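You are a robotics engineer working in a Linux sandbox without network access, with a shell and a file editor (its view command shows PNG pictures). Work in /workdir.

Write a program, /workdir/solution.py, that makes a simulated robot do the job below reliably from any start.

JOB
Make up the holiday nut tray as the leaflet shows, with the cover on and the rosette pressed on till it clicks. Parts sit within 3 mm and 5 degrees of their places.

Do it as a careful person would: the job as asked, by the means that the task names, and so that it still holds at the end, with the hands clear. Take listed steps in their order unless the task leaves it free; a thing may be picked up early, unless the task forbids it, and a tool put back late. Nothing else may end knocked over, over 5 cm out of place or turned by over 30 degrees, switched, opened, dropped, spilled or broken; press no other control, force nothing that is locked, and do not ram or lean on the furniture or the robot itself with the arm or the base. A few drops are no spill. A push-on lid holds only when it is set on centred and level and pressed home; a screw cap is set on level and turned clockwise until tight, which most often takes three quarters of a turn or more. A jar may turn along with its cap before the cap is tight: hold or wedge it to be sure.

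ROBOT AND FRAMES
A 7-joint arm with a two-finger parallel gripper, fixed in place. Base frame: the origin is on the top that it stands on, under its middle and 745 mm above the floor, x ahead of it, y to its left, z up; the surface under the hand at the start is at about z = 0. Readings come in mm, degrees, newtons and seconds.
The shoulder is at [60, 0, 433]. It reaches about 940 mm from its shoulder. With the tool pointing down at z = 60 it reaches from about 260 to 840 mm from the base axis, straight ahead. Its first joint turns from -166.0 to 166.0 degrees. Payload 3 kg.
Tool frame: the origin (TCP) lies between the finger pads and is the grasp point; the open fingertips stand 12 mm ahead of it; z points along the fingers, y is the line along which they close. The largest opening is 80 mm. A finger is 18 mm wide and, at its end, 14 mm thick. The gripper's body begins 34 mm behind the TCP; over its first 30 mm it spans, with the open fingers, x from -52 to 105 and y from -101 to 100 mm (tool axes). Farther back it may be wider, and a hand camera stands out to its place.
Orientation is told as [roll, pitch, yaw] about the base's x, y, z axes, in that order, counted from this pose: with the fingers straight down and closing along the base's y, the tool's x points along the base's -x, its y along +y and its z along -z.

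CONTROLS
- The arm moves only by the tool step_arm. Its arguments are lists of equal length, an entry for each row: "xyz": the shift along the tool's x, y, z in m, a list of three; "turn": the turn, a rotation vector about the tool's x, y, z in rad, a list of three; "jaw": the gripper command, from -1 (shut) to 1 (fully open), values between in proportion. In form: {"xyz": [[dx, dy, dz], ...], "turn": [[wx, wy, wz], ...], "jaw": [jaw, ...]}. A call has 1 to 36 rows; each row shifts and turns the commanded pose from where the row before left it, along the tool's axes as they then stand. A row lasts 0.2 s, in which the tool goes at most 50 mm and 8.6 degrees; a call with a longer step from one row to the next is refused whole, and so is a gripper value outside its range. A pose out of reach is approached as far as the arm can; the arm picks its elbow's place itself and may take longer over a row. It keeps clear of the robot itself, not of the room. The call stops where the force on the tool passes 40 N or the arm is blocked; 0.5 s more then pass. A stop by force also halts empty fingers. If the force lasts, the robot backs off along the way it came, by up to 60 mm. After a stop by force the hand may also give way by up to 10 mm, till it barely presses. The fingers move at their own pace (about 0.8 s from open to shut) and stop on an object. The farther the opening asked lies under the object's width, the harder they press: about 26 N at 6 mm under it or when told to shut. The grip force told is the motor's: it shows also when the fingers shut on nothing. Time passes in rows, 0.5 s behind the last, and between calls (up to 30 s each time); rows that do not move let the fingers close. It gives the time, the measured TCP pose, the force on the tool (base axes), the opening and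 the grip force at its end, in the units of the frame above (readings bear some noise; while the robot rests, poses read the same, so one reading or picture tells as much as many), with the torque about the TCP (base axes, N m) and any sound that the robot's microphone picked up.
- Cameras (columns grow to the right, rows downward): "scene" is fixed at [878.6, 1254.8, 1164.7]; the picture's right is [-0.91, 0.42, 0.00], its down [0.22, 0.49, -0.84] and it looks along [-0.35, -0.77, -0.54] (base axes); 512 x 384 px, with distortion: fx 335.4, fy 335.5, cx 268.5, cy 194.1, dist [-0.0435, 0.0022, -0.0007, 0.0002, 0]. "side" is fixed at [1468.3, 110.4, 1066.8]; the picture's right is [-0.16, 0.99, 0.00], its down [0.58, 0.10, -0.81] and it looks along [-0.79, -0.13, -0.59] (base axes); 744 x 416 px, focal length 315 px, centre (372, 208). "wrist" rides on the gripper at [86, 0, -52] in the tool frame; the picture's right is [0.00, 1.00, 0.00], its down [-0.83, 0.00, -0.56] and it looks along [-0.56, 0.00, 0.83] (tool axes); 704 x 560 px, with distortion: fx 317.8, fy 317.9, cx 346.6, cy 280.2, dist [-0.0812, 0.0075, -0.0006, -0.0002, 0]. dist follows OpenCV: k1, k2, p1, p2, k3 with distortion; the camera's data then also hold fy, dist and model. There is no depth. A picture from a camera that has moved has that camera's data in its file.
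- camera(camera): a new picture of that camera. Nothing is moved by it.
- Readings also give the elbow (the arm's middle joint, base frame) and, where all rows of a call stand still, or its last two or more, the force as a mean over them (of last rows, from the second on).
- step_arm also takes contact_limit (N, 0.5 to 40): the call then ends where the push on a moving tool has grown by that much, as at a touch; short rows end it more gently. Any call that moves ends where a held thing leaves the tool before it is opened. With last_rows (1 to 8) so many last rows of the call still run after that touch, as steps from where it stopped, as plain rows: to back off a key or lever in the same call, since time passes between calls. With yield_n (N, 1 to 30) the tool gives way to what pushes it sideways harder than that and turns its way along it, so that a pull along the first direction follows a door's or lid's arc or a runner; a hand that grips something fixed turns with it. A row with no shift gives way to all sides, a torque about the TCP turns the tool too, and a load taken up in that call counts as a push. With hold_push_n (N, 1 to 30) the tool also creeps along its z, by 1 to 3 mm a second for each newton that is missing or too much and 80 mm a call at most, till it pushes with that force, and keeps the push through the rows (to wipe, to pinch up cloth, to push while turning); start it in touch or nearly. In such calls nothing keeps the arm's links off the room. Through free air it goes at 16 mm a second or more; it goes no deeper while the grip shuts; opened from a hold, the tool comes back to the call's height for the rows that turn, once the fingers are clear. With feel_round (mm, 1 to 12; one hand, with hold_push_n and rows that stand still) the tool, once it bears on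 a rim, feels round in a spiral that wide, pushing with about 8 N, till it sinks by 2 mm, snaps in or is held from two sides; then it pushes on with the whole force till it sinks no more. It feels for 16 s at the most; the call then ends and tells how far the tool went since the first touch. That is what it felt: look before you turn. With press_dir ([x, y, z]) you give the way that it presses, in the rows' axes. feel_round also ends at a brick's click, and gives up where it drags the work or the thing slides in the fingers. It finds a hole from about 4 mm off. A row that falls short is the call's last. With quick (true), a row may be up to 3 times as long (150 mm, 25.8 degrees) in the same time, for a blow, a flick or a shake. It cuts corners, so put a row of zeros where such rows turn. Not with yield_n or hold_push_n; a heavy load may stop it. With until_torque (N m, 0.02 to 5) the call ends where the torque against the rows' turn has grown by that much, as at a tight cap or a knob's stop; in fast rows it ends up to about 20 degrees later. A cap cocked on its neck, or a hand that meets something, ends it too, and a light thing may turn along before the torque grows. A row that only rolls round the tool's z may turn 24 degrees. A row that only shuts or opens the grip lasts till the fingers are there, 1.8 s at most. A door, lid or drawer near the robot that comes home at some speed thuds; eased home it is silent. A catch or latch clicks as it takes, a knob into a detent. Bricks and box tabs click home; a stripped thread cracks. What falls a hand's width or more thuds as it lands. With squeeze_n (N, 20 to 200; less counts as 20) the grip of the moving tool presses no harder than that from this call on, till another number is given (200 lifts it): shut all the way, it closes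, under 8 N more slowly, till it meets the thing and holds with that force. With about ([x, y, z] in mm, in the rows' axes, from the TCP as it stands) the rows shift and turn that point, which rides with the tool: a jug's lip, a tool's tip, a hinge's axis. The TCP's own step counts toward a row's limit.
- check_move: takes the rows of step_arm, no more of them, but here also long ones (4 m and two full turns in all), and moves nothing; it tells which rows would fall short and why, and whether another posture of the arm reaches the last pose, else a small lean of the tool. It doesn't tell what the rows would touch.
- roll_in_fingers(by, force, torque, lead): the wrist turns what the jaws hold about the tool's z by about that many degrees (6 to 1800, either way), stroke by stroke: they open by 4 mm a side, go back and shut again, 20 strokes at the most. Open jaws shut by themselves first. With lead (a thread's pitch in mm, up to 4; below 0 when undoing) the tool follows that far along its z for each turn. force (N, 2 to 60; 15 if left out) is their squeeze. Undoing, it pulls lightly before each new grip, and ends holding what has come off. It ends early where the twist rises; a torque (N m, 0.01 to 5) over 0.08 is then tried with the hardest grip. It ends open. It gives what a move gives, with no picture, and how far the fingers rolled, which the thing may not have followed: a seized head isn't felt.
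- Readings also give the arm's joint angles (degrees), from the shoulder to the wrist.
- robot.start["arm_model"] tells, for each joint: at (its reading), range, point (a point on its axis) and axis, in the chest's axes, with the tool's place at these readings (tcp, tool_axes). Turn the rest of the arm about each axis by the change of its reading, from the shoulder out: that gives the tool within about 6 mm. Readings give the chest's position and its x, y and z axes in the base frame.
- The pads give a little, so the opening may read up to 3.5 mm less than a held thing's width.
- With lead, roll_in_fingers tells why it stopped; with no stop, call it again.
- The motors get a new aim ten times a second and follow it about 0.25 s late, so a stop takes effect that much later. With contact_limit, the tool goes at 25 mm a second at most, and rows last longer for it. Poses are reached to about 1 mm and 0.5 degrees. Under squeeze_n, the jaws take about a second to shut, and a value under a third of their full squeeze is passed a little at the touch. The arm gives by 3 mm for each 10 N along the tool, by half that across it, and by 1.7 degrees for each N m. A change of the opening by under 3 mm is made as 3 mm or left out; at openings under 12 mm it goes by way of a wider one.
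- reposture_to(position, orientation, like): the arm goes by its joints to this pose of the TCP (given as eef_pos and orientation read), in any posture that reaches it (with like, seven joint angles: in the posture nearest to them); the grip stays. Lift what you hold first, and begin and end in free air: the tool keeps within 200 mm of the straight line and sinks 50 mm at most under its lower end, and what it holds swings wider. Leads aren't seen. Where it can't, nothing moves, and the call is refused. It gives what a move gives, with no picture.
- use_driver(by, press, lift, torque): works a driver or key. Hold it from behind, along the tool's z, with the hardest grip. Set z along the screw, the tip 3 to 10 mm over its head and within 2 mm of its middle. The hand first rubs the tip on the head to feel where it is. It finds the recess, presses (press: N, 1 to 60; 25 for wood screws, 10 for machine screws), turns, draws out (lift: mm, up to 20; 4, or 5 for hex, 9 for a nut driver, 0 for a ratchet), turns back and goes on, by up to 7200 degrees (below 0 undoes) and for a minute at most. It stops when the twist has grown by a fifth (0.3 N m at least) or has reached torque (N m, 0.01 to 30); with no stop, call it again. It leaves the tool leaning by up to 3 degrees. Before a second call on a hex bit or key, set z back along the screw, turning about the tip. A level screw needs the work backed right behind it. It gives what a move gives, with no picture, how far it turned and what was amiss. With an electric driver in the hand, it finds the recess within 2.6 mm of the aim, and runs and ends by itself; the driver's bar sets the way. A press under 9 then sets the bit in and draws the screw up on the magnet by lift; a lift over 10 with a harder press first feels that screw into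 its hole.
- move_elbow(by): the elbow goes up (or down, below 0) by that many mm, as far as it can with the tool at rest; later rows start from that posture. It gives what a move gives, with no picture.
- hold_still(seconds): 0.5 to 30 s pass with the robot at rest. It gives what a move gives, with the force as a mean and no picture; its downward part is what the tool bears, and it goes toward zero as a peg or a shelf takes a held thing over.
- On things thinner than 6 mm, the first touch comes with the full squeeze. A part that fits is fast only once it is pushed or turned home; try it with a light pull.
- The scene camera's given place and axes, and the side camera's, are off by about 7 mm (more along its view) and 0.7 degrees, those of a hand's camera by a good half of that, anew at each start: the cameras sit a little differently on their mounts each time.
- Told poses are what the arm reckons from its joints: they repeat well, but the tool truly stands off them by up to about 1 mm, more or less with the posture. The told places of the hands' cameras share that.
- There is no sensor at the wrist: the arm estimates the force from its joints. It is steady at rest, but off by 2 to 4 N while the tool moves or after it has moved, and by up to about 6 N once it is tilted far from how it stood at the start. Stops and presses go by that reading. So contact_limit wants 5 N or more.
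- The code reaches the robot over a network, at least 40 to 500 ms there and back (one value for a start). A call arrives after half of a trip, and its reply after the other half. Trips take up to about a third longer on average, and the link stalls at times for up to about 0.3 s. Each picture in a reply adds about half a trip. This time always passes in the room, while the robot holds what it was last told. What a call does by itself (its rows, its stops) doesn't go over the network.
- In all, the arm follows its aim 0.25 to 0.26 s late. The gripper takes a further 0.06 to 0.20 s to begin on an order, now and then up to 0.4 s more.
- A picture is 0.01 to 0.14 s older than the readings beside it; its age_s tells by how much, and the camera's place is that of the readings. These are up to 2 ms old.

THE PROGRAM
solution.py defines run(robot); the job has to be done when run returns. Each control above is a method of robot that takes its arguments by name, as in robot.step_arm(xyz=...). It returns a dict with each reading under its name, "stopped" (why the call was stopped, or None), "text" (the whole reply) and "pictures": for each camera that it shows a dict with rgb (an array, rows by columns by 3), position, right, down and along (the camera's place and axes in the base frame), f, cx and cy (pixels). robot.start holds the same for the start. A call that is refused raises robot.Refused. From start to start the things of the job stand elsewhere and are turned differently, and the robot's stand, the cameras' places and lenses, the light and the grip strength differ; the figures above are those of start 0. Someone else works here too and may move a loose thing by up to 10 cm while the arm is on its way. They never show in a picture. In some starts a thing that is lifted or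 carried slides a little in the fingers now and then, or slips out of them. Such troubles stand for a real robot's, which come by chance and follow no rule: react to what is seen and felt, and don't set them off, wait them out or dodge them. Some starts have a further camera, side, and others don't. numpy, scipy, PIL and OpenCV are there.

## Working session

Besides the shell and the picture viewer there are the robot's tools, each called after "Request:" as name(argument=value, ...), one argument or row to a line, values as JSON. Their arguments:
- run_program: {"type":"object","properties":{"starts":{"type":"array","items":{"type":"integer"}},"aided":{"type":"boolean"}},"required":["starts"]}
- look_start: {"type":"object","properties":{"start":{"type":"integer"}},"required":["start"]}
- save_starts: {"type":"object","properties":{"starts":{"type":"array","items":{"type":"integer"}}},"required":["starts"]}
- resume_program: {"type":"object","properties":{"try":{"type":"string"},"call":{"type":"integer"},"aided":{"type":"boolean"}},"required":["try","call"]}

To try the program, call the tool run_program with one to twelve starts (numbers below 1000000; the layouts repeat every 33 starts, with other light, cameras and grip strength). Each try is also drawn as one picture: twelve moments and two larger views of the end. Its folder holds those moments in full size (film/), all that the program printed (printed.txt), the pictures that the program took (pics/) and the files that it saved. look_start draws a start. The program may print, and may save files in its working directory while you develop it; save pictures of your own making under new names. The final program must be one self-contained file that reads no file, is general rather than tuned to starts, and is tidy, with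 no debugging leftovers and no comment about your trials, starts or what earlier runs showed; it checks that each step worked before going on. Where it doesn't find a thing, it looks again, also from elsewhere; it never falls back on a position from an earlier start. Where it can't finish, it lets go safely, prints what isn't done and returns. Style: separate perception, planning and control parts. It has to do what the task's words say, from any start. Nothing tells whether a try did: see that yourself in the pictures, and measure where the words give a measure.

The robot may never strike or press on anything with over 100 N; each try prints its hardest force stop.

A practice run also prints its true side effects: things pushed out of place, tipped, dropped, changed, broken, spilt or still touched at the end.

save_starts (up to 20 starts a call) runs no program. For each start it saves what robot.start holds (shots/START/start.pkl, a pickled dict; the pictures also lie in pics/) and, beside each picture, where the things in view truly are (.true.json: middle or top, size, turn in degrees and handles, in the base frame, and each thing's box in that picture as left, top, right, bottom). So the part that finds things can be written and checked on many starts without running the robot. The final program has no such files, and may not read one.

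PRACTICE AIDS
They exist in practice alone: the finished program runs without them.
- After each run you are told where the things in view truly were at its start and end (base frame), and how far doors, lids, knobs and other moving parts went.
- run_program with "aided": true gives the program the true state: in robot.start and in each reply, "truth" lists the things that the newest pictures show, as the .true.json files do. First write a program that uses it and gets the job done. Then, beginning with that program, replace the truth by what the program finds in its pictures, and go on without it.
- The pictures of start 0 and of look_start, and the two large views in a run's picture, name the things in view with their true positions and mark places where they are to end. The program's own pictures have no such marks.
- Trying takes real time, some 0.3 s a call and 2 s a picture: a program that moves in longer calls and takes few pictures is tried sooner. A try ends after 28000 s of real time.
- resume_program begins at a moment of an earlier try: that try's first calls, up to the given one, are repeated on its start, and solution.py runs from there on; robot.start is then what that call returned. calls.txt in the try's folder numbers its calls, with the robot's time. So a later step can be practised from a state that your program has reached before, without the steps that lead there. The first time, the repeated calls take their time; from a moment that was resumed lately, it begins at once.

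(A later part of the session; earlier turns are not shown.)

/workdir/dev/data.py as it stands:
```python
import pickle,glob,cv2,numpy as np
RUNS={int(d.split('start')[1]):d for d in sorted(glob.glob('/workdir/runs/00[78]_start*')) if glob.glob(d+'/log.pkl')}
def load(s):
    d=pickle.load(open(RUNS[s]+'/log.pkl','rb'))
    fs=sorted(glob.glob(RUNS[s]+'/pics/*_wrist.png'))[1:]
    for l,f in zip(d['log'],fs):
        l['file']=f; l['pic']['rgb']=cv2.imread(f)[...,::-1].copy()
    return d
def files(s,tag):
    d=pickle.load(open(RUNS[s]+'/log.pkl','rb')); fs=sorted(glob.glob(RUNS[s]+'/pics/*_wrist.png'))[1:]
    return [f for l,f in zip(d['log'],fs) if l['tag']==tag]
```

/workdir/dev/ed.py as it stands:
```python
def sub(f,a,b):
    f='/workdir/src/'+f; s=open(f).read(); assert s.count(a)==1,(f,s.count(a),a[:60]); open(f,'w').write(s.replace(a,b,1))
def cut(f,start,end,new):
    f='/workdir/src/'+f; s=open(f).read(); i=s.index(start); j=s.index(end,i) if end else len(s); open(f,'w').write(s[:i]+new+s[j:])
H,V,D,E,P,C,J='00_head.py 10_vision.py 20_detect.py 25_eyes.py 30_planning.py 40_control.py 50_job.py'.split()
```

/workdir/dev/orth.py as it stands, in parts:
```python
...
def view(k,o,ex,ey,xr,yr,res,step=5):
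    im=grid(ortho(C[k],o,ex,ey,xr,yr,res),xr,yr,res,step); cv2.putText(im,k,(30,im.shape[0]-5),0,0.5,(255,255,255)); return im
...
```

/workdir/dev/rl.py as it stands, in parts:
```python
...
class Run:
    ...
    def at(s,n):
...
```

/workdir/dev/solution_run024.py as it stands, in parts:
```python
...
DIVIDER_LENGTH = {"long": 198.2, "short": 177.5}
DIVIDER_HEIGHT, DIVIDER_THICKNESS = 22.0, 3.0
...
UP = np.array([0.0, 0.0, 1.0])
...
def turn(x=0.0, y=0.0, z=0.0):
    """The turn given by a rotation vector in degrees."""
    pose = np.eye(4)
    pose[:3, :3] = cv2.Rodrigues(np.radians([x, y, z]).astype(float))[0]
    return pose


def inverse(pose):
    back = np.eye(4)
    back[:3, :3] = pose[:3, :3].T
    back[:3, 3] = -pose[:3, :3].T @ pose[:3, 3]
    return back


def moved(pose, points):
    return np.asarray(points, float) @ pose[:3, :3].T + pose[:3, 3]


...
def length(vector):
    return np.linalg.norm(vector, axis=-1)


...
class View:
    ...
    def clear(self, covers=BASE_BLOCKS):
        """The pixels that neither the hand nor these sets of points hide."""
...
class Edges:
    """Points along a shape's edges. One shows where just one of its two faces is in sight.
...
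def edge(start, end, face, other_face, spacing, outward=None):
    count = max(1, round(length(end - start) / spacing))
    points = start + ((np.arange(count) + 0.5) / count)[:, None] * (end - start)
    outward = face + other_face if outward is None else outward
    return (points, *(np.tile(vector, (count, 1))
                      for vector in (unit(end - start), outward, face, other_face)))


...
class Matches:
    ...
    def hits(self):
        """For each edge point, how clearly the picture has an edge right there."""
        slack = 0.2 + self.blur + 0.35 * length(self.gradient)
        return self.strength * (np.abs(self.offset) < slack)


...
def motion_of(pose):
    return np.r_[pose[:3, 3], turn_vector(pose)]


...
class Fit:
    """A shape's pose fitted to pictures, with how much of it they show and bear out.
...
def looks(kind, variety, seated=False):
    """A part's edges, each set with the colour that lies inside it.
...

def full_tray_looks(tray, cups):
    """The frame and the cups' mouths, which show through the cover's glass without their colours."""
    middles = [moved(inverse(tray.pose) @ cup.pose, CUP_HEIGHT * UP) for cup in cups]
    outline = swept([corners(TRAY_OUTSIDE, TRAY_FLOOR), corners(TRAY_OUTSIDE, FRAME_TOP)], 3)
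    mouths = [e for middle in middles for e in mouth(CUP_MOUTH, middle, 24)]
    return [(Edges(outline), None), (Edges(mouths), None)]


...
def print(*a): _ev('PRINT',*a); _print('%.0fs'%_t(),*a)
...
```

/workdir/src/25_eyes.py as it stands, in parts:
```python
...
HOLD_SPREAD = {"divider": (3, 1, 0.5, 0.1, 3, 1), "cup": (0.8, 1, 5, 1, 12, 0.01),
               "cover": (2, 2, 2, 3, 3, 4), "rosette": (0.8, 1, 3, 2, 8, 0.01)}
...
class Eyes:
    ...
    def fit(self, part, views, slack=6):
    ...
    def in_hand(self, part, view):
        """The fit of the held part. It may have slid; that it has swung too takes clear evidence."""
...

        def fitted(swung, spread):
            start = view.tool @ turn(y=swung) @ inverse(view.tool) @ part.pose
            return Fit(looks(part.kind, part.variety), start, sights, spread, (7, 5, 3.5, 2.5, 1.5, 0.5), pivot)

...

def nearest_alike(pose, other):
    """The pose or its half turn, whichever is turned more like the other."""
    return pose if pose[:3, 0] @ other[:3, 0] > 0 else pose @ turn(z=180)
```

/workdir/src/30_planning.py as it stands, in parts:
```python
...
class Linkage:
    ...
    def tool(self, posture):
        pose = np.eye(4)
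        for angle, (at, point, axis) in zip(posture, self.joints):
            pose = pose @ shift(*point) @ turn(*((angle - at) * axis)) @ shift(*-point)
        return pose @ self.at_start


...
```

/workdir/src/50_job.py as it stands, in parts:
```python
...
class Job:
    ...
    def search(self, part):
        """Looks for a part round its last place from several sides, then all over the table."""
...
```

View /workdir/runs/029_start25/film.png

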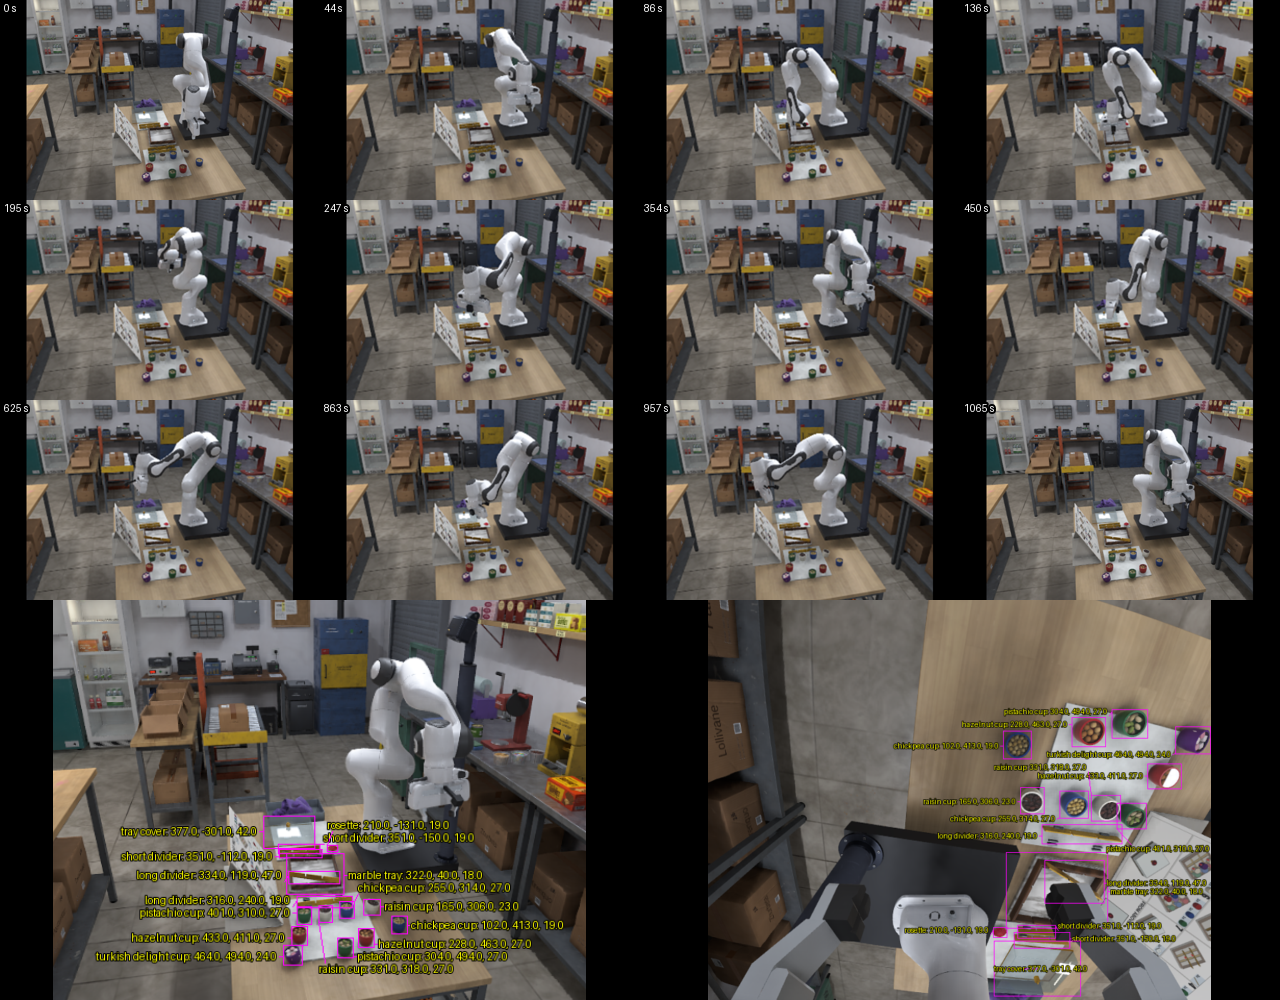

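```bash
cd /workdir; for d in runs/*; do [ -f $d/events.txt ] || continue; n=$(grep -c '  hand ' $d/events.txt); s=$(grep -E 'slipped out' $d/events.txt | sed -E 's/ *([0-9]+)\.[0-9] #[0-9]+ PRINT Setback: the (.*) slipped.*/\1s \2/' | tr '\n' ';'); sl=$(python3 - <<EOF
import re
o=[]
for l in open('$d/events.txt'):
    m=re.search(r'hand (.*?) q.*slid \[([^]]*)\]',l)
    if m and max(abs(float(x)) for x in m.group(2).split(','))>3.5: o.append(l.split()[0].split('.')[0]+'s '+m.group(1))
print(';'.join(o))
EOF
); echo "$(basename $d) n=$n | $s | $sl"; done | cut -c1-170
```

```text
010_start6 n=8 |  | 
011_start6 n=20 |  575.9 #399 PRINT Step 14: the cover slipped out of the fingers.; 587.0 #409 PRINT Step 14: the cover slipped out of the fingers.; | 296s white cup;468s
012_start0 n=24 |  | 408s purple cup
012_start14 n=2 |  | 122s long divider
012_start2 n=4 |  360.8 #219 PRINT Step 5: the red cup slipped out of the fingers.; | 
012_start24 n=16 |  | 347s purple cup;471s blue cup
014_start24 n=0 |  | 
015_start24 n=1 |  | 
016_start0 n=1 |  | 
017_start2 n=0 |  | 
018_start2 n=1 |  | 
019_start35 n=17 |  | 
019_start37 n=15 |  | 433s white cup
019_start40 n=7 |  | 296s red cup
019_start47 n=17 |  297.2 #175 PRINT Step 6: the blue cup slipped out of the fingers.; | 120s long divider;156s long divider;416s white cup
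019_start50 n=15 |  | 367s white cup;400s purple cup;470s green cup
019_start52 n=17 |  | 
020_start34 n=18 |  | 
020_start35 n=16 |  | 615s white cup
020_start40 n=16 |  346.4 #197 PRINT Step 6: the blue cup slipped out of the fingers.; | 
020_start58 n=13 |  | 
020_start64 n=15 |  | 239s red cup;654s rosette
020_start65 n=15 |  572.0 #348 PRINT Step 14: the cover slipped out of the fingers.; | 
022_start36 n=15 |  | 
022_start38 n=15 | 794s cover; | 296s red cup
022_start41 n=15 |  | 
022_start43 n=15 |  | 
022_start49 n=17 |  | 
022_start68 n=12 |  | 
024_start51 n=17 |  | 
024_start58 n=16 |  | 
024_start68 n=18 |  | 
024_start73 n=16 |  | 
024_start80 n=17 | 420s white cup; | 552s white cup
024_start85 n=15 |  | 
025_start51 n=6 |  | 
025_start68 n=7 |  | 
025_start73 n=8 |  | 
025_start80 n=4 |  | 
026_start51 n=39 |  | 
026_start73 n=39 |  | 
027_start51 n=3 |  | 
027_start6 n=10 |  | 
027_start68 n=13 |  | 207s long divider;972s short divider
028_start51 n=7 |  | 
028_start6 n=9 |  | 
028_start68 n=8 |  | 
028_start7 n=8 | 356s short divider; | 
029_start14 n=10 |  | 
029_start25 n=1 | 143s long divider; | 
029_start7 n=7 |  | 
```

```bash
cd /workdir; python3 - <<'EOF'
import re,glob
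for d in sorted(glob.glob('runs/0[12]*')):
    try: L=open(d+'/events.txt').read().split('\n')
    except: continue
    o=[]
    for l in L:
        m=re.search(r'hand (\w+ divider) q.*err\[([^]]*)\] tilt ([\d.]+)/(\d+)',l)
        if m:
            e=[float(x) for x in m.group(2).split(',')]
            if abs(e[2])>1.2 or int(m.group(4))>1: o.append('%s z%.1f t%s'%(l.split()[0],e[2],m.group(4)))
    if o and d<'runs/025': print(d,o[:6])
EOF
python3 - <<'EOF'
import sys; sys.path.insert(0,'/workdir/dev')
import pickle
L=pickle.load(open('/workdir/runs/029_start25/log.pkl','rb'))
for n,name,kw,rep in L['calls']:
    if 66<=n<=75: print(n,kw,{k:rep[k] for k in('time','eef_pos','orientation','contact_force','ft_torque','finger_gap','finger_force')},rep.get('heard'),str(rep.get('stopped'))[:200])
for v in L['views']:
    if 64<=v['n']<=78:
        print(v['n'],[(t['name'],t['centre'],t['yaw'],t['tilt']) for t in v['truth'] if 'long' in t['name'] or 'marble' in t['name'] or 'leaf' in t['name']])
print(v['leaflet'])
EOF
```

```text
runs/010_start6 ['104.7 z-4.8 t1', '128.8 z-4.9 t0', '157.2 z-4.3 t0', '185.7 z-3.7 t0', '213.4 z-3.6 t0', '239.0 z-4.5 t0']
runs/012_start14 ['136.2 z-0.7 t8']
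runs/012_start2 ['230.3 z-1.7 t0']
runs/019_start35 ['251.4 z-2.1 t1', '285.2 z-3.8 t0', '319.9 z-3.6 t0', '432.2 z-2.3 t0', '458.8 z-1.5 t0', '511.7 z-2.1 t1']
runs/019_start40 ['147.4 z-1.8 t2']
runs/019_start47 ['120.3 z4.3 t1', '156.0 z-6.4 t1', '223.0 z1.4 t0']
runs/019_start52 ['138.3 z3.3 t0', '234.9 z-2.8 t1']
runs/020_start34 ['100.1 z-2.0 t0', '134.2 z-2.6 t0']
runs/020_start35 ['272.1 z-1.7 t0', '319.6 z-2.1 t0', '361.8 z2.5 t0', '448.0 z6.8 t1']
runs/020_start40 ['164.6 z-1.6 t1']
runs/020_start64 ['132.3 z-1.9 t0']
runs/020_start65 ['160.8 z-2.0 t0']
runs/022_start38 ['234.3 z1.5 t0']
runs/022_start41 ['94.6 z-1.8 t0', '140.9 z-1.6 t0']
runs/022_start43 ['89.3 z-2.5 t1', '132.3 z-1.9 t0']
runs/022_start49 ['86.9 z-1.3 t0']
runs/022_start68 ['235.8 z-1.7 t1']
runs/024_start51 ['237.8 z8.9 t1']
runs/024_start68 ['241.4 z-1.6 t1']
runs/024_start73 ['186.0 z0.3 t3']
runs/024_start80 ['160.4 z0.3 t3', '226.7 z1.3 t1']
runs/024_start85 ['107.3 z-1.3 t0', '149.0 z-2.3 t1', '187.2 z-2.1 t1']
66 {'xyz': 3, 'turn': 3, 'jaw': 3, 'contact_limit': 8} {'time': 120.7, 'eef_pos': [349.8, 31.6, 70.6], 'orientation': [-0.2, 3.6, 87.0], 'contact_force': [0.5, -1.0, -1.2], 'ft_torque': [0.1, 0.08, 0.13], 'finger_gap': 2.3, 'finger_force': 32.0} None None
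67 {'xyz': 30, 'turn': 30, 'jaw': 30, 'contact_limit': 10} {'time': 127.5, 'eef_pos': [349.5, 30.6, 57.8], 'orientation': [0.0, 3.0, 87.0], 'contact_force': [0.4, -5.6, 4.1], 'ft_torque': [0.29, 0.06, 0.2], 'finger_gap': 2.6, 'finger_force': 32.5} None None
68 {'xyz': 3, 'turn': 3, 'jaw': 3} {'time': 128.9, 'eef_pos': [349.6, 31.3, 57.1], 'orientation': [0.1, 3.3, 86.9], 'contact_force': [-0.3, -9.9, 3.9], 'ft_torque': [0.29, -0.01, 0.21], 'finger_gap': 2.3, 'finger_force': 31.7} None None
69 {'xyz': 34, 'turn': 34, 'jaw': 34, 'contact_limit': 12} {'time': 136.5, 'eef_pos': [349.6, 33.7, 47.0], 'orientation': [0.0, -0.7, 86.9], 'contact_force': [0.0, 2.1, 7.4], 'ft_torque': [0.35, 0.1, 0.01], 'finger_gap': 2.3, 'finger_force': 32.0} None None
70 {'xyz': 11, 'turn': 11, 'jaw': 11, 'contact_limit': 9} {'time': 138.0, 'eef_pos': [349.4, 33.7, 46.1], 'orientation': [0.0, -0.3, 87.0], 'contact_force': [0.7, 2.7, 0.5], 'ft_torque': [0.07, 0.11, 0.08], 'finger_gap': 2.3, 'finger_force': 31.9} None stopped in row 4: the force on the tool changed by as much as was asked; the commanded pose now lies on the row's line, as far along as the tool got
71 {'xyz': 6, 'turn': 6, 'jaw': 6} {'time': 140.0, 'eef_pos': [349.1, 33.5, 109.7], 'orientation': [0.1, 0.2, 87.0], 'contact_force': [1.3, -0.5, -0.1], 'ft_torque': [0.0, 0.1, -0.16], 'finger_gap': 2.3, 'finger_force': 32.1} None None
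73 {'xyz': 15, 'turn': 15, 'jaw': 15} {'time': 143.6, 'eef_pos': [338.5, 131.4, 85.7], 'orientation': [0.4, 0.2, 169.2], 'contact_force': [0.0, -0.9, -0.5], 'ft_torque': [0.11, -0.15, 0.08], 'finger_gap': 0.0, 'finger_force': 23.0} None stopped in row 13: the held thing left the tool; the commanded pose is now the measured one
74 {'xyz': 5, 'turn': 5, 'jaw': 5} {'time': 145.4, 'eef_pos': [338.4, 131.7, 130.1], 'orientation': [0.4, 0.3, 169.2], 'contact_force': [-0.2, -0.5, -0.1], 'ft_torque': [0.04, -0.01, -0.1], 'finger_gap': 0.0, 'finger_force': 22.8} None None
65 [('marble tray', [321.0, 40.0, 18.0], -94.0, 0), ('long divider', [316.0, 240.0, 19.0], 0.0, 0), ('long divider', [351.0, 37.0, 73.0], 86.0, 1)]
77 [('marble tray', [322.0, 40.0, 18.0], -94.0, 0), ('long divider', [316.0, 240.0, 19.0], 0.0, 0), ('long divider', [334.0, 119.0, 47.0], 155.0, 0)]
(array([[ 8.72653550e-03,  4.99980962e-01, -8.65992428e-01,
         4.67980566e+02],
       [-9.99961923e-01,  4.36326775e-03, -7.55740143e-03,
         1.08894913e+02],
       [ 0.00000000e+00,  8.66025404e-01,  5.00000000e-01,
        -7.35068216e-14],
       [ 0.00000000e+00,  0.00000000e+00,  0.00000000e+00,
         1.00000000e+00]]), np.float64(450.19695734128766))
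```

```bash
cd /workdir; grep -h -B3 'slipped out' runs/0{11,12,19,20,22,24}_*/events.txt | grep -E 'stop|slipped' | sed 's/, /,/g; s/heard None//' | cut -c1-150; python3 - <<'EOF'
from PIL import Image
a=Image.open('/workdir/runs/029_start14/pics/101_wrist.png') if __import__('os').path.exists('/workdir/runs/029_start14/pics/101_wrist.png') else None
import glob; print(sorted(glob.glob('/workdir/runs/029_start14/pics/10*png')))
EOF
```

```text
 572.1 #399 stop stopped in row 14: the held thing left the tool  [475.4,11.7,184.9] F [-1.3,0.2,0.0] gap 0.0
 575.9 #399 PRINT Step 14: the cover slipped out of the fingers.
 585.6 #409 stop stopped in row 4: the held thing left the tool  [470.9,1.2,121.5] F [-1.2,0.4,-0.7] gap 0.0
 587.0 #409 PRINT Step 14: the cover slipped out of the fingers.
 357.7 #219 stop stopped in row 13: the held thing left the tool  [415.2,2.3,98.1] F [0.4,-0.5,-1.0] gap 0.0
 360.8 #219 PRINT Step 5: the red cup slipped out of the fingers.
 295.0 #175 stop stopped in row 7: the held thing left the tool  [441.2,-3.1,98.7] F [0.3,-0.1,0.2] gap 19.0
 297.2 #175 PRINT Step 6: the blue cup slipped out of the fingers.
 344.3 #197 stop stopped in row 5: the held thing left the tool  [315.3,207.7,82.8] F [0.1,0.4,-0.2] gap 20.9
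 346.4 #197 PRINT Step 6: the blue cup slipped out of the fingers.
 570.3 #348 stop stopped in row 6: the held thing left the tool  [153.3,-315.5,121.3] F [0.0,0.7,-2.4] gap 0.0
 572.0 #348 PRINT Step 14: the cover slipped out of the fingers.
 792.4 #354 stop stopped in row 6: the held thing left the tool  [225.0,-224.3,117.0] F [-1.5,-0.6,-1.0] gap 0.0
 794.6 #354 PRINT Setback: the cover slipped out of the fingers.
 418.3 #255 stop stopped in row 8: the held thing left the tool  [350.5,-98.1,100.6] F [1.8,0.8,-0.7] gap 14.4
 420.7 #255 PRINT Setback: the white cup slipped out of the fingers.
[]
```

```bash
cd /workdir; cat dev/rl.py | head -50; ls runs/029_start14/pics | tr '\n' ' ' | sed 's/_wrist.json//g; s/[0-9]*_wrist.png//g' | cut -c1-400
```

```text
from env import *
class Run:
    def __init__(s,name):
        s.dir=sorted(glob.glob(f'/workdir/runs/*{name}'))[-1]; s.log=pickle.load(open(s.dir+'/log.pkl','rb')); s.cam=None
        s.v={v['n']:v for v in s.log['views']}
    def file(s,n): return sorted(glob.glob(s.dir+'/pics/*_wrist.png'),key=lambda f:int(f.split('/')[-1].split('_')[0]))[1:][list(s.v).index(n)]
    def at(s,n):
        r=s.v[n]; pic=dict(r['pic'],rgb=cv2.imread(s.file(n))[...,::-1].copy())
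        if s.cam is None:
            s.cam=Camera(pic,r['pose']); s.cam.seat,s.cam.cast,s.cam.correction,s.cam.calibrated=s.log['seat'],s.log['cast'],s.log['correction'],True
        sc=Scene(); sc.leaflet=r['leaflet']; sc.held=None
        for k,v,pose,placed,held in r['parts']:
            p=Part(k,v,pose.copy()); p.placed=placed; sc.parts.append(p)
            if k=='tray': sc.tray=p
            if held: sc.held=p
        return View(s.cam,pic,r['gap']),sc,Eyes(s.cam,sc)
    def truth(s,n): return truth_parts(s.v[n]['truth'] or [])
    def calls(s,a,b):
        for n,name,kw,r in s.log['calls']:
            if a<=n<=b: print(n,r['time'],kw.get('xyz'),{k:v for k,v in kw.items() if k not in('xyz','turn','jaw')},r['eef_pos'],r['orientation'],'F',r['contact_force'],'T',r['ft_torque'],'gap',r['finger_gap'],(r['stopped'] or '')[:60],r.get('heard') or '')
def nearest(sc,kind,point): return min((p for p in sc.parts if p.kind==kind),key=lambda p:length(p.middle-point))
000_scene.json 000_scene.png 000_side.json 000_side.png 000  005  008  012  016  019  023  027  030  034  038  041  046  049  053  058  066  071  081  099  111  116  125  143  158  171  175  184  198  211  215  224  239  254  266  269  
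```

```bash
cd /workdir/dev; python3 - <<'EOF'
from rl import *
R=Run('029_start14')
ims=[]
for n in (101,116):
    v,sc,e=R.at(n); f=e.in_hand(sc.held,v)
    im=v.rgb.copy(); big=cv2.resize(im,None,fx=2,fy=2,interpolation=cv2.INTER_CUBIC)
    raw=big.copy()
    for m in f.found:
        for p,h in zip(m.pixels,m.hits()): cv2.circle(big,tuple(np.round(p*2+.5).astype(int)),1,(0,255,0) if h>.5 else (255,0,0),-1)
    ims=[raw[200:1250,600:1000],big[200:1250,600:1000]]
    g=np.dstack([v.colours['gold']]*3); ims.append(cv2.resize(g,None,fx=2,fy=2)[200:1250,600:1000])
    print(f.scores)
    break
cv2.imwrite('/tmp/a.png',cv2.resize(np.hstack(ims)[...,::-1],None,fx=.8,fy=.8))
EOF
```

```text
[np.float64(0.3017845899916031), np.float64(0.0009741757742383263), np.float64(0.6666666666666666)]
```

View /tmp/a.png

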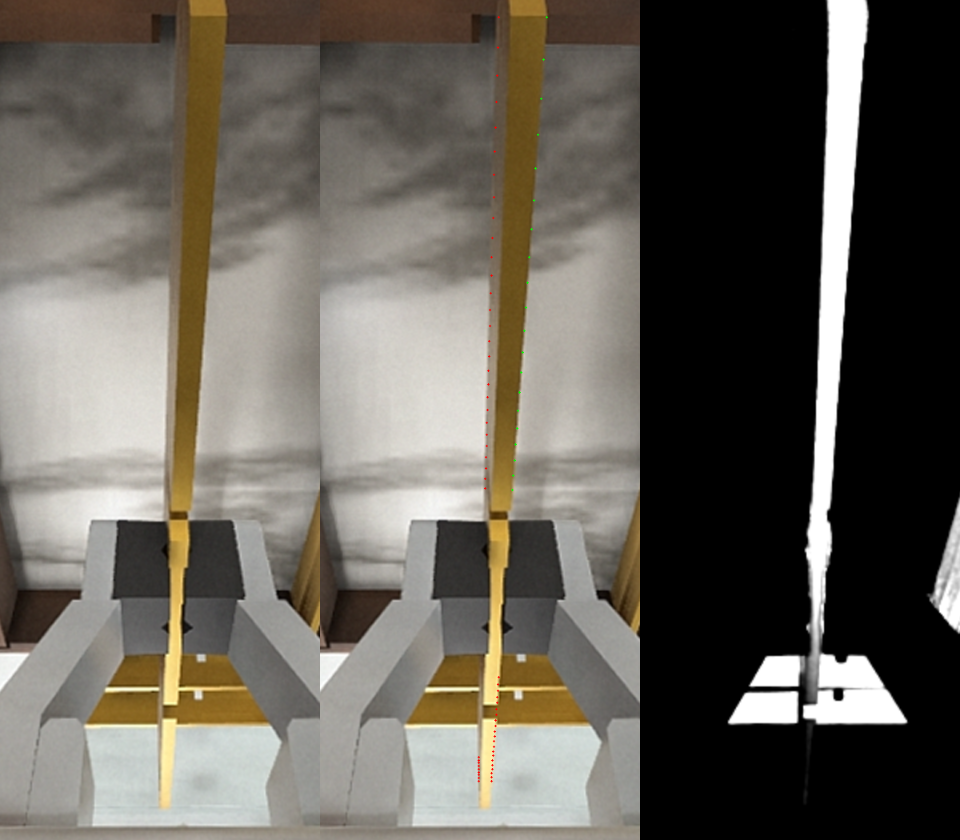

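```bash
cd /workdir/dev; cat > e1.py <<'EOF'
from ed import *
sub(D,'def full_tray_looks(','''def glancing_looks(variety):
    """A divider seen nearly edge on, when its side mirrors the tray and only its top looks gold."""
    half = np.array([DIVIDER_LENGTH[variety] / 2, 0, 0])
    top = [edge(middle - half, middle + half, UP, 0 * UP, 3, middle * [0, 1, 0])
           for middle in np.array([(0, y * DIVIDER_THICKNESS / 2, DIVIDER_HEIGHT) for y in (1, -1)])]
    return [(Edges(top), "gold"), *looks("divider", variety)[1:]]


def full_tray_looks(''')
cut(E,'        def fitted(swung, spread):','def nearest_alike','''        def fitted(swung, spread, shape=looks(part.kind, part.variety)):
            start = view.tool @ turn(y=swung) @ inverse(view.tool) @ part.pose
            return Fit(shape, start, sights, spread, (7, 5, 3.5, 2.5, 1.5, 0.5), pivot)

        unswung = spread * [1, 1, 1, 1, 1 if part.kind == "cover" else 0.02, 1]
        slid = fitted(0, unswung)
        if part.kind == "divider":      # seen edge on, its swing does not show
            return max(slid, fitted(0, unswung, glancing_looks(part.variety)), key=lambda fit: fit.scores[0])
        if slid.quality > 0.8:
            return slid
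        swung = max((fitted(angle, spread) for angle in (0, 12, -12, 25, -25)), key=lambda fit: fit.quality)
        return swung if swung.quality > max(0.65, slid.quality + 0.15) else slid


''')
EOF
python3 e1.py; cd ..; ./mk; cd dev; cat env.py | head -20; cat > t_hand.py <<'EOF'
from rl import *
import sys
for name in sys.argv[1:]:
    R=Run(name)
    for n,r in R.v.items():
        if not any(p[4] and p[0]=='divider' for p in r['parts']): continue
        v,sc,e=R.at(n); p=sc.held; out=[]
        sp=np.array(HOLD_SPREAD['divider'])*[1,1,1,1,.02,1]; piv=moved(inverse(p.pose),v.tool[:3,3])[2]
        T=[t for t in r['truth'] if 'divider' in t['name']]; T=min(T,key=lambda t:length(p.middle-t['centre'])) if T else None
        for sh in (looks('divider',p.variety),glancing_looks(p.variety)):
            f=Fit(sh,p.pose,[(v,v.clear(()))],sp,(7,5,3.5,2.5,1.5,.5),piv)
            m=motion_of(inverse(p.pose)@f.pose); t=moved(inverse(f.pose),T['centre']) if T else [9,9,9]
            out.append('s%.2f x%4.1f y%4.1f yaw%4.1f truth %4.1f %4.1f'%(f.scores[0],m[0],m[1],m[5],t[0],t[1]))
        print(name,n,' | '.join(out))
EOF
python3 t_hand.py 029_start14 029_start25 024_start58 024_start85 024_start80 024_start68 2>&1 | cut -c5-
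```

```text
2347 lines
import sys,glob,time,os; sys.path[:0]=['/workdir/dev','/workdir']
import data, pickle
for _f in sorted(glob.glob('/workdir/src/*.py')): exec(compile(open(_f).read(),_f,'exec'))
np.set_printoptions(precision=2,suppress=True,linewidth=170)
COL={'hazelnut':'red','chickpea':'blue','pistachio':'green','raisin':'white','turkish':'purple'}
def truth_parts(T):
    parts=[]
    for t in T:
        n=t['name']; k=n.split()[-1]
        if k not in ('tray','divider','cup','cover','rosette'): continue
        v=COL[n.split()[0]] if k=='cup' else n.split()[0] if k=='divider' else ''
        p=Part(k,v,np.eye(4)); c=t['centre']; p.pose=shift(c[0],c[1],c[2]-p.height/2)@turn(z=t['yaw']); p.tilt=t['tilt']; parts.append(p)
    return parts
def load_start(s,cal=True):
    d=data.load(s); st=pickle.load(open(f'/workdir/shots/{s}/start.pkl','rb'))
    r,p,y=st['orientation']
    cam=Camera(st['pictures']['wrist'],tool_pose(st['eef_pos'],y,p,r))
    views=[]
    for l in d['log']:
        v=View(cam,l['pic'],l['gap']); v.tag=l['tag']; v.file=l['file']; views.append(v)
start14 65 s0.42 x-0.6 y 0.7 yaw 0.1 truth -0.3 -0.6 | s0.70 x-0.6 y 0.7 yaw 0.1 truth -0.3 -0.6
start14 79 s0.58 x 0.1 y-0.3 yaw-0.6 truth -1.1 -0.3 | s0.88 x 0.1 y-1.1 yaw-0.1 truth -1.1  0.5
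start14 101 s0.30 x-0.9 y 1.0 yaw-0.0 truth -0.6 -1.0 | s0.61 x-0.9 y 1.0 yaw-0.0 truth -0.6 -1.0
start14 116 s0.32 x-0.4 y 0.7 yaw-0.0 truth -0.7 -0.9 | s0.60 x-0.4 y 0.7 yaw-0.0 truth -0.7 -0.9
start14 129 s0.34 x-0.8 y 0.6 yaw 0.1 truth -0.9 -0.9 | s0.66 x-0.8 y 0.5 yaw 0.0 truth -0.9 -0.8
start14 152 s0.53 x-0.2 y 0.6 yaw 0.0 truth -1.3 -0.9 | s0.88 x-0.2 y 0.5 yaw 0.0 truth -1.3 -0.9
start14 165 s0.51 x-0.2 y-0.1 yaw 0.0 truth -0.9 -0.3 | s0.91 x-0.2 y-0.1 yaw 0.0 truth -0.9 -0.2
start14 188 s0.54 x-0.4 y 0.7 yaw 0.1 truth -1.1 -0.2 | s0.88 x-0.4 y 0.7 yaw 0.1 truth -1.1 -0.2
start14 202 s0.53 x 0.4 y-0.2 yaw-0.0 truth -1.4 -0.5 | s0.86 x 0.4 y-0.2 yaw-0.0 truth -1.4 -0.4
start14 216 s0.54 x-0.4 y-0.3 yaw 0.0 truth -0.5 -0.5 | s0.88 x-0.4 y-0.3 yaw 0.0 truth -0.5 -0.4
start25 65 s0.84 x 0.0 y 0.7 yaw 0.0 truth -0.1 -0.7 | s0.84 x 0.0 y 0.7 yaw 0.0 truth -0.1 -0.7
start58 65 s0.82 x 0.7 y 0.5 yaw 0.1 truth -0.1 -0.5 | s0.82 x 0.7 y 0.5 yaw 0.1 truth -0.1 -0.5
start58 87 s0.98 x 0.0 y 0.4 yaw-0.0 truth -0.0 -0.2 | s0.98 x 0.0 y 0.4 yaw-0.0 truth -0.0 -0.2
start58 113 s0.87 x 0.5 y-0.7 yaw 0.0 truth  0.4  0.7 | s0.87 x 0.5 y-0.7 yaw 0.0 truth  0.4  0.7
start58 135 s0.85 x 0.4 y-0.2 yaw 0.0 truth -0.2 -0.0 | s0.85 x 0.4 y-0.2 yaw 0.0 truth -0.2 -0.0
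start85 65 s0.84 x-0.3 y-0.2 yaw 0.0 truth -0.2  0.2 | s0.77 x-0.3 y-0.1 yaw 0.1 truth -0.2  0.1
start85 91 s0.84 x-0.4 y-0.5 yaw 0.1 truth -0.9  0.5 | s0.79 x-0.4 y-0.6 yaw 0.0 truth -1.0  0.5
start85 117 s0.86 x 0.3 y-0.1 yaw 0.1 truth -0.8  1.1 | s0.86 x 0.3 y-0.1 yaw 0.1 truth -0.8  1.0
start85 139 s0.78 x-0.1 y 0.2 yaw 0.1 truth -0.1 -0.0 | s0.82 x-0.1 y 0.2 yaw 0.1 truth -0.1 -0.1
start80 71 s0.80 x-0.4 y 0.4 yaw 0.0 truth  0.0 -0.3 | s0.80 x-0.4 y 0.4 yaw 0.0 truth  0.0 -0.3
start80 93 s0.78 x-0.5 y 0.3 yaw 0.1 truth -0.4 -0.4 | s0.78 x-0.5 y 0.3 yaw 0.1 truth -0.4 -0.4
start80 101 s0.80 x 0.0 y 0.2 yaw-0.0 truth -0.2 -0.5 | s0.80 x 0.0 y 0.2 yaw-0.0 truth -0.2 -0.5
start80 125 s0.79 x-0.1 y 0.4 yaw 0.0 truth -0.0 -0.6 | s0.79 x-0.1 y 0.4 yaw 0.0 truth -0.0 -0.6
start80 148 s0.82 x-0.0 y 0.6 yaw 0.1 truth -0.9 -0.5 | s0.82 x-0.0 y 0.6 yaw 0.1 truth -0.9 -0.5
start80 170 s0.86 x-0.2 y 1.1 yaw 0.0 truth -0.2 -0.8 | s0.86 x-0.2 y 1.1 yaw 0.0 truth -0.2 -0.8
start68 65 s0.96 x-0.4 y 0.6 yaw 0.0 truth -0.4 -0.5 | s0.96 x-0.4 y 0.6 yaw 0.0 truth -0.4 -0.5
start68 90 s0.98 x-1.0 y 0.5 yaw 0.0 truth  0.0  0.1 | s0.98 x-1.0 y 0.5 yaw 0.0 truth  0.0  0.1
start68 116 s0.82 x 0.4 y 0.3 yaw-0.0 truth -0.8 -0.5 | s0.82 x 0.4 y 0.3 yaw-0.0 truth -0.8 -0.5
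start68 144 s0.81 x 2.2 y 0.4 yaw 0.0 truth -0.5 -0.1 | s0.81 x 2.2 y 0.4 yaw 0.0 truth -0.5 -0.1
```

```bash
cd /workdir; ./mk; cp solution.py dev/solution_run030.py
```

```text
2347 lines
```

Request:
run_program(
  starts=[42,44,45,46,48,53],
  aided=true,
)

```text
start 42: the program ran to its end; ended at 750 s after 427 calls; force stops 0; side effects: none; picture: runs/030_start42/film.png
truly, at the start (base frame, mm): marble tray middle [438.0, 107.0, 18.0], turned -137.0 degrees; long divider middle [605.0, 229.0, 19.0], turned -45.0 degrees; short divider middle [381.0, -44.0, 19.0], turned -45.0 degrees; long divider middle [578.0, 202.0, 19.0], turned -45.0 degrees; short divider middle [354.0, -71.0, 19.0], turned -45.0 degrees; hazelnut cup middle [683.0, 515.0, 24.0], turned 32.0 degrees; chickpea cup middle [476.0, 517.0, 19.0], turned 38.0 degrees; pistachio cup middle [732.0, 210.0, 27.0], turned -10.0 degrees; raisin cup middle [579.0, 378.0, 27.0], turned 26.0 degrees; turkish delight cup middle [846.0, 307.0, 27.0], turned -35.0 degrees; raisin cup middle [771.0, 275.0, 27.0], turned -135.0 degrees; pistachio cup middle [768.0, 392.0, 27.0], turned -135.0 degrees; chickpea cup middle [701.0, 336.0, 27.0], turned 154.0 degrees; hazelnut cup middle [675.0, 415.0, 27.0], turned -52.0 degrees; tray cover middle [255.0, -194.0, 42.0], turned -49.0 degrees; rosette middle [254.0, 64.0, 19.0], turned 156.0 degrees
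truly, at the end (base frame, mm): marble tray middle [438.0, 107.0, 18.0], turned -137.0 degrees; long divider middle [458.0, 86.0, 25.0], turned 44.0 degrees; short divider middle [415.0, 85.0, 25.0], turned -47.0 degrees; long divider middle [418.0, 128.0, 25.0], turned -136.0 degrees; short divider middle [461.0, 130.0, 25.0], turned -47.0 degrees; hazelnut cup middle [351.0, 105.0, 33.0], turned 68.0 degrees; chickpea cup middle [398.0, 148.0, 33.0], turned 13.0 degrees; pistachio cup middle [430.0, 21.0, 33.0], turned -27.0 degrees; raisin cup middle [483.0, 151.0, 33.0], turned 30.0 degrees; turkish delight cup middle [438.0, 108.0, 33.0], turned -131.0 degrees; raisin cup middle [390.0, 63.0, 33.0], turned -121.0 degrees; pistachio cup middle [445.0, 193.0, 33.0], turned -171.0 degrees; chickpea cup middle [477.0, 67.0, 33.0], turned 137.0 degrees; hazelnut cup middle [522.0, 111.0, 33.0], turned -67.0 degrees; tray cover middle [439.0, 106.0, 48.0], turned 43.0 degrees; rosette middle [439.0, 106.0, 85.0], turned 148.0 degrees
326s Setback: the fingers met something on the way to the blue cup.
750s The tray is made up.
JUDGE OK worst 2.6 red cup 2.6
calls 426 pics 68 cpu 97

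start 44: the program ran to its end; ended at 700 s after 394 calls; force stops 0; side effects: none; picture: runs/030_start44/film.png
truly, at the start (base frame, mm): marble tray middle [455.0, 22.0, 18.0], turned -135.0 degrees; long divider middle [605.0, 159.0, 19.0], turned -45.0 degrees; short divider middle [381.0, -115.0, 19.0], turned -45.0 degrees; long divider middle [578.0, 132.0, 19.0], turned -45.0 degrees; short divider middle [354.0, -142.0, 19.0], turned -45.0 degrees; hazelnut cup middle [703.0, 272.0, 27.0], turned 48.0 degrees; chickpea cup middle [708.0, 381.0, 27.0], turned -135.0 degrees; pistachio cup middle [703.0, 130.0, 27.0], turned -169.0 degrees; raisin cup middle [569.0, 281.0, 27.0], turned -135.0 degrees; turkish delight cup middle [848.0, 255.0, 27.0], turned -177.0 degrees; raisin cup middle [794.0, 175.0, 27.0], turned 111.0 degrees; pistachio cup middle [768.0, 321.0, 27.0], turned -135.0 degrees; chickpea cup middle [655.0, 208.0, 27.0], turned -135.0 degrees; hazelnut cup middle [550.0, 491.0, 19.0], turned -48.0 degrees; tray cover middle [223.0, -223.0, 42.0], turned -135.0 degrees; rosette middle [268.0, -29.0, 19.0], turned -135.0 degrees
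truly, at the end (base frame, mm): marble tray middle [455.0, 22.0, 18.0], turned -135.0 degrees; long divider middle [476.0, 2.0, 25.0], turned 46.0 degrees; short divider middle [477.0, 45.0, 25.0], turned -45.0 degrees; long divider middle [435.0, 42.0, 25.0], turned -135.0 degrees; short divider middle [433.0, -1.0, 25.0], turned -45.0 degrees; hazelnut cup middle [370.0, 16.0, 33.0], turned 34.0 degrees; chickpea cup middle [495.0, -18.0, 33.0], turned -169.0 degrees; pistachio cup middle [450.0, -64.0, 33.0], turned -177.0 degrees; raisin cup middle [501.0, 67.0, 33.0], turned -159.0 degrees; turkish delight cup middle [455.0, 22.0, 33.0], turned 87.0 degrees; raisin cup middle [409.0, -23.0, 33.0], turned 136.0 degrees; pistachio cup middle [460.0, 108.0, 33.0], turned -109.0 degrees; chickpea cup middle [414.0, 62.0, 33.0], turned -140.0 degrees; hazelnut cup middle [540.0, 28.0, 33.0], turned -92.0 degrees; tray cover middle [454.0, 23.0, 48.0], turned -135.0 degrees; rosette middle [454.0, 23.0, 85.0], turned -119.0 degrees
700s The tray is made up.
JUDGE OK worst 1.4 
calls 393 pics 64 cpu 93

start 45: the program ran to its end; ended at 594 s after 362 calls; force stops 0; side effects: none; picture: runs/030_start45/film.png
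truly, at the start (base frame, mm): marble tray middle [481.0, 24.0, 18.0], turned -135.0 degrees; long divider middle [605.0, 158.0, 19.0], turned -45.0 degrees; short divider middle [381.0, -115.0, 19.0], turned -45.0 degrees; long divider middle [578.0, 132.0, 19.0], turned -45.0 degrees; short divider middle [354.0, -142.0, 19.0], turned -45.0 degrees; hazelnut cup middle [813.0, 264.0, 27.0], turned -98.0 degrees; chickpea cup middle [668.0, 339.0, 27.0], turned -149.0 degrees; pistachio cup middle [753.0, 136.0, 27.0], turned -131.0 degrees; raisin cup middle [564.0, 301.0, 27.0], turned 149.0 degrees; turkish delight cup middle [732.0, 387.0, 27.0], turned -164.0 degrees; raisin cup middle [771.0, 204.0, 27.0], turned -135.0 degrees; pistachio cup middle [768.0, 321.0, 27.0], turned -135.0 degrees; chickpea cup middle [617.0, 250.0, 27.0], turned -111.0 degrees; hazelnut cup middle [564.0, 455.0, 19.0], turned 12.0 degrees; tray cover middle [223.0, -223.0, 42.0], turned -135.0 degrees; rosette middle [268.0, -29.0, 19.0], turned -135.0 degrees
truly, at the end (base frame, mm): marble tray middle [481.0, 24.0, 18.0], turned -135.0 degrees; long divider middle [502.0, 4.0, 25.0], turned 45.0 degrees; short divider middle [504.0, 47.0, 25.0], turned -44.0 degrees; long divider middle [460.0, 44.0, 25.0], turned -135.0 degrees; short divider middle [459.0, 0.0, 25.0], turned -44.0 degrees; hazelnut cup middle [396.0, 19.0, 33.0], turned -31.0 degrees; chickpea cup middle [522.0, -15.0, 33.0], turned 176.0 degrees; pistachio cup middle [477.0, -61.0, 33.0], turned -157.0 degrees; raisin cup middle [526.0, 70.0, 33.0], turned 135.0 degrees; turkish delight cup middle [482.0, 24.0, 33.0], turned 132.0 degrees; raisin cup middle [437.0, -23.0, 33.0], turned -160.0 degrees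; pistachio cup middle [485.0, 108.0, 33.0], turned -149.0 degrees; chickpea cup middle [441.0, 64.0, 33.0], turned -126.0 degrees; hazelnut cup middle [568.0, 29.0, 33.0], turned -23.0 degrees; tray cover middle [481.0, 25.0, 48.0], turned -135.0 degrees; rosette middle [481.0, 25.0, 85.0], turned -119.0 degrees
594s The tray is made up.
JUDGE OK worst 2.1 
calls 361 pics 61 cpu 84

start 46: the program ran to its end; ended at 649 s after 378 calls; force stops 0; side effects: none; picture: runs/030_start46/film.png
truly, at the start (base frame, mm): marble tray middle [471.0, 17.0, 18.0], turned -135.0 degrees; long divider middle [605.0, 158.0, 19.0], turned -45.0 degrees; short divider middle [381.0, -115.0, 19.0], turned -45.0 degrees; long divider middle [578.0, 132.0, 19.0], turned -45.0 degrees; short divider middle [354.0, -142.0, 19.0], turned -45.0 degrees; hazelnut cup middle [692.0, 293.0, 27.0], turned -127.0 degrees; chickpea cup middle [699.0, 399.0, 27.0], turned -37.0 degrees; pistachio cup middle [715.0, 148.0, 27.0], turned -135.0 degrees; raisin cup middle [595.0, 268.0, 27.0], turned -135.0 degrees; turkish delight cup middle [837.0, 293.0, 27.0], turned -37.0 degrees; raisin cup middle [803.0, 224.0, 27.0], turned 144.0 degrees; pistachio cup middle [764.0, 339.0, 27.0], turned 60.0 degrees; chickpea cup middle [643.0, 211.0, 27.0], turned 177.0 degrees; hazelnut cup middle [523.0, 396.0, 19.0], turned 128.0 degrees; tray cover middle [223.0, -223.0, 42.0], turned -135.0 degrees; rosette middle [268.0, -29.0, 19.0], turned -135.0 degrees
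truly, at the end (base frame, mm): marble tray middle [471.0, 17.0, 18.0], turned -135.0 degrees; long divider middle [451.0, 37.0, 25.0], turned -135.0 degrees; short divider middle [493.0, 40.0, 25.0], turned -45.0 degrees; long divider middle [492.0, -4.0, 25.0], turned 45.0 degrees; short divider middle [449.0, -6.0, 25.0], turned -45.0 degrees; hazelnut cup middle [557.0, 23.0, 33.0], turned -152.0 degrees; chickpea cup middle [431.0, 59.0, 33.0], turned -62.0 degrees; pistachio cup middle [466.0, -68.0, 33.0], turned -160.0 degrees; raisin cup middle [516.0, 64.0, 33.0], turned -120.0 degrees; turkish delight cup middle [471.0, 17.0, 33.0], turned -132.0 degrees; raisin cup middle [427.0, -29.0, 33.0], turned 109.0 degrees; pistachio cup middle [476.0, 103.0, 33.0], turned 46.0 degrees; chickpea cup middle [511.0, -23.0, 33.0], turned 152.0 degrees; hazelnut cup middle [385.0, 12.0, 33.0], turned 94.0 degrees; tray cover middle [472.0, 17.0, 48.0], turned -135.0 degrees; rosette middle [472.0, 17.0, 85.0], turned -130.0 degrees
649s The tray is made up.
JUDGE OK worst 1.8 
calls 377 pics 62 cpu 89

start 48: the program ran to its end; ended at 946 s after 460 calls; force stops 3, the hardest at 40 N; side effects: none; picture: runs/030_start48/film.png
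truly, at the start (base frame, mm): marble tray middle [435.0, 44.0, 18.0], turned -133.0 degrees; long divider middle [605.0, 158.0, 19.0], turned -45.0 degrees; short divider middle [381.0, -115.0, 19.0], turned -45.0 degrees; long divider middle [578.0, 132.0, 19.0], turned -45.0 degrees; short divider middle [354.0, -142.0, 19.0], turned -45.0 degrees; hazelnut cup middle [711.0, 264.0, 27.0], turned -135.0 degrees; chickpea cup middle [491.0, 409.0, 19.0], turned 0.0 degrees; pistachio cup middle [729.0, 136.0, 27.0], turned -2.0 degrees; raisin cup middle [595.0, 268.0, 27.0], turned -135.0 degrees; turkish delight cup middle [861.0, 248.0, 27.0], turned 63.0 degrees; raisin cup middle [771.0, 204.0, 27.0], turned -135.0 degrees; pistachio cup middle [753.0, 322.0, 27.0], turned -151.0 degrees; chickpea cup middle [662.0, 201.0, 27.0], turned 82.0 degrees; hazelnut cup middle [682.0, 383.0, 27.0], turned -99.0 degrees; tray cover middle [223.0, -223.0, 42.0], turned -135.0 degrees; rosette middle [268.0, -29.0, 19.0], turned -135.0 degrees
truly, at the end (base frame, mm): marble tray middle [435.0, 44.0, 18.0], turned -133.0 degrees; long divider middle [457.0, 24.0, 25.0], turned 48.0 degrees; short divider middle [457.0, 67.0, 25.0], turned -42.0 degrees; long divider middle [414.0, 64.0, 25.0], turned -133.0 degrees; short divider middle [413.0, 21.0, 25.0], turned -43.0 degrees; hazelnut cup middle [350.0, 37.0, 33.0], turned -137.0 degrees; chickpea cup middle [477.0, 6.0, 33.0], turned -42.0 degrees; pistachio cup middle [434.0, -42.0, 33.0], turned -25.0 degrees; raisin cup middle [392.0, -2.0, 33.0], turned -146.0 degrees; turkish delight cup middle [436.0, 44.0, 33.0], turned -30.0 degrees; raisin cup middle [480.0, 91.0, 33.0], turned -138.0 degrees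; pistachio cup middle [437.0, 130.0, 33.0], turned -154.0 degrees; chickpea cup middle [393.0, 83.0, 33.0], turned 80.0 degrees; hazelnut cup middle [521.0, 53.0, 33.0], turned -122.0 degrees; tray cover middle [435.0, 45.0, 48.0], turned -133.0 degrees; rosette middle [435.0, 45.0, 85.0], turned -118.0 degrees
133s Setback: the long divider caught on the way into its place.
169s Setback: the long divider caught on the way into its place.
205s Setback: the long divider caught on the way into its place.
239s Setback: the long divider caught on the way into its place.
276s Setback: the long divider caught on the way into its place.
311s Setback: the long divider caught on the way into its place.
946s The tray is made up.
JUDGE OK worst 1.4 
calls 459 pics 68 cpu 90

start 53: the program ran to its end; ended at 698 s after 398 calls; force stops 0; side effects: none; picture: runs/030_start53/film.png
truly, at the start (base frame, mm): marble tray middle [450.0, 40.0, 18.0], turned 38.0 degrees; long divider middle [605.0, 159.0, 19.0], turned -45.0 degrees; short divider middle [381.0, -115.0, 19.0], turned -45.0 degrees; long divider middle [578.0, 132.0, 19.0], turned -45.0 degrees; short divider middle [354.0, -142.0, 19.0], turned -45.0 degrees; hazelnut cup middle [711.0, 265.0, 27.0], turned -135.0 degrees; chickpea cup middle [708.0, 381.0, 27.0], turned -135.0 degrees; pistachio cup middle [738.0, 140.0, 27.0], turned -148.0 degrees; raisin cup middle [564.0, 272.0, 27.0], turned -35.0 degrees; turkish delight cup middle [839.0, 270.0, 27.0], turned 138.0 degrees; raisin cup middle [771.0, 205.0, 27.0], turned -135.0 degrees; pistachio cup middle [752.0, 322.0, 27.0], turned 133.0 degrees; chickpea cup middle [655.0, 208.0, 27.0], turned -135.0 degrees; hazelnut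 cup middle [609.0, 365.0, 25.0], turned 14.0 degrees; tray cover middle [223.0, -223.0, 42.0], turned -135.0 degrees; rosette middle [268.0, -29.0, 19.0], turned -135.0 degrees
truly, at the end (base frame, mm): marble tray middle [450.0, 40.0, 18.0], turned 38.0 degrees; long divider middle [468.0, 18.0, 25.0], turned 39.0 degrees; short divider middle [475.0, 61.0, 25.0], turned -52.0 degrees; long divider middle [433.0, 63.0, 25.0], turned -141.0 degrees; short divider middle [426.0, 20.0, 25.0], turned -52.0 degrees; hazelnut cup middle [364.0, 45.0, 33.0], turned -146.0 degrees; chickpea cup middle [415.0, 85.0, 33.0], turned -156.0 degrees; pistachio cup middle [435.0, -45.0, 33.0], turned -170.0 degrees; raisin cup middle [400.0, 2.0, 33.0], turned -66.0 degrees; turkish delight cup middle [450.0, 42.0, 33.0], turned 46.0 degrees; raisin cup middle [501.0, 80.0, 33.0], turned -147.0 degrees; pistachio cup middle [466.0, 126.0, 33.0], turned 142.0 degrees; chickpea cup middle [486.0, -4.0, 33.0], turned -140.0 degrees; hazelnut cup middle [536.0, 36.0, 33.0], turned -23.0 degrees; tray cover middle [451.0, 42.0, 48.0], turned -142.0 degrees; rosette middle [451.0, 42.0, 85.0], turned -117.0 degrees
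413s Setback: the white cup caught on the way into its place.
698s The tray is made up.
JUDGE OK worst 2.2 cover 2.2, rosette 2.2
calls 397 pics 64 cpu 94
```

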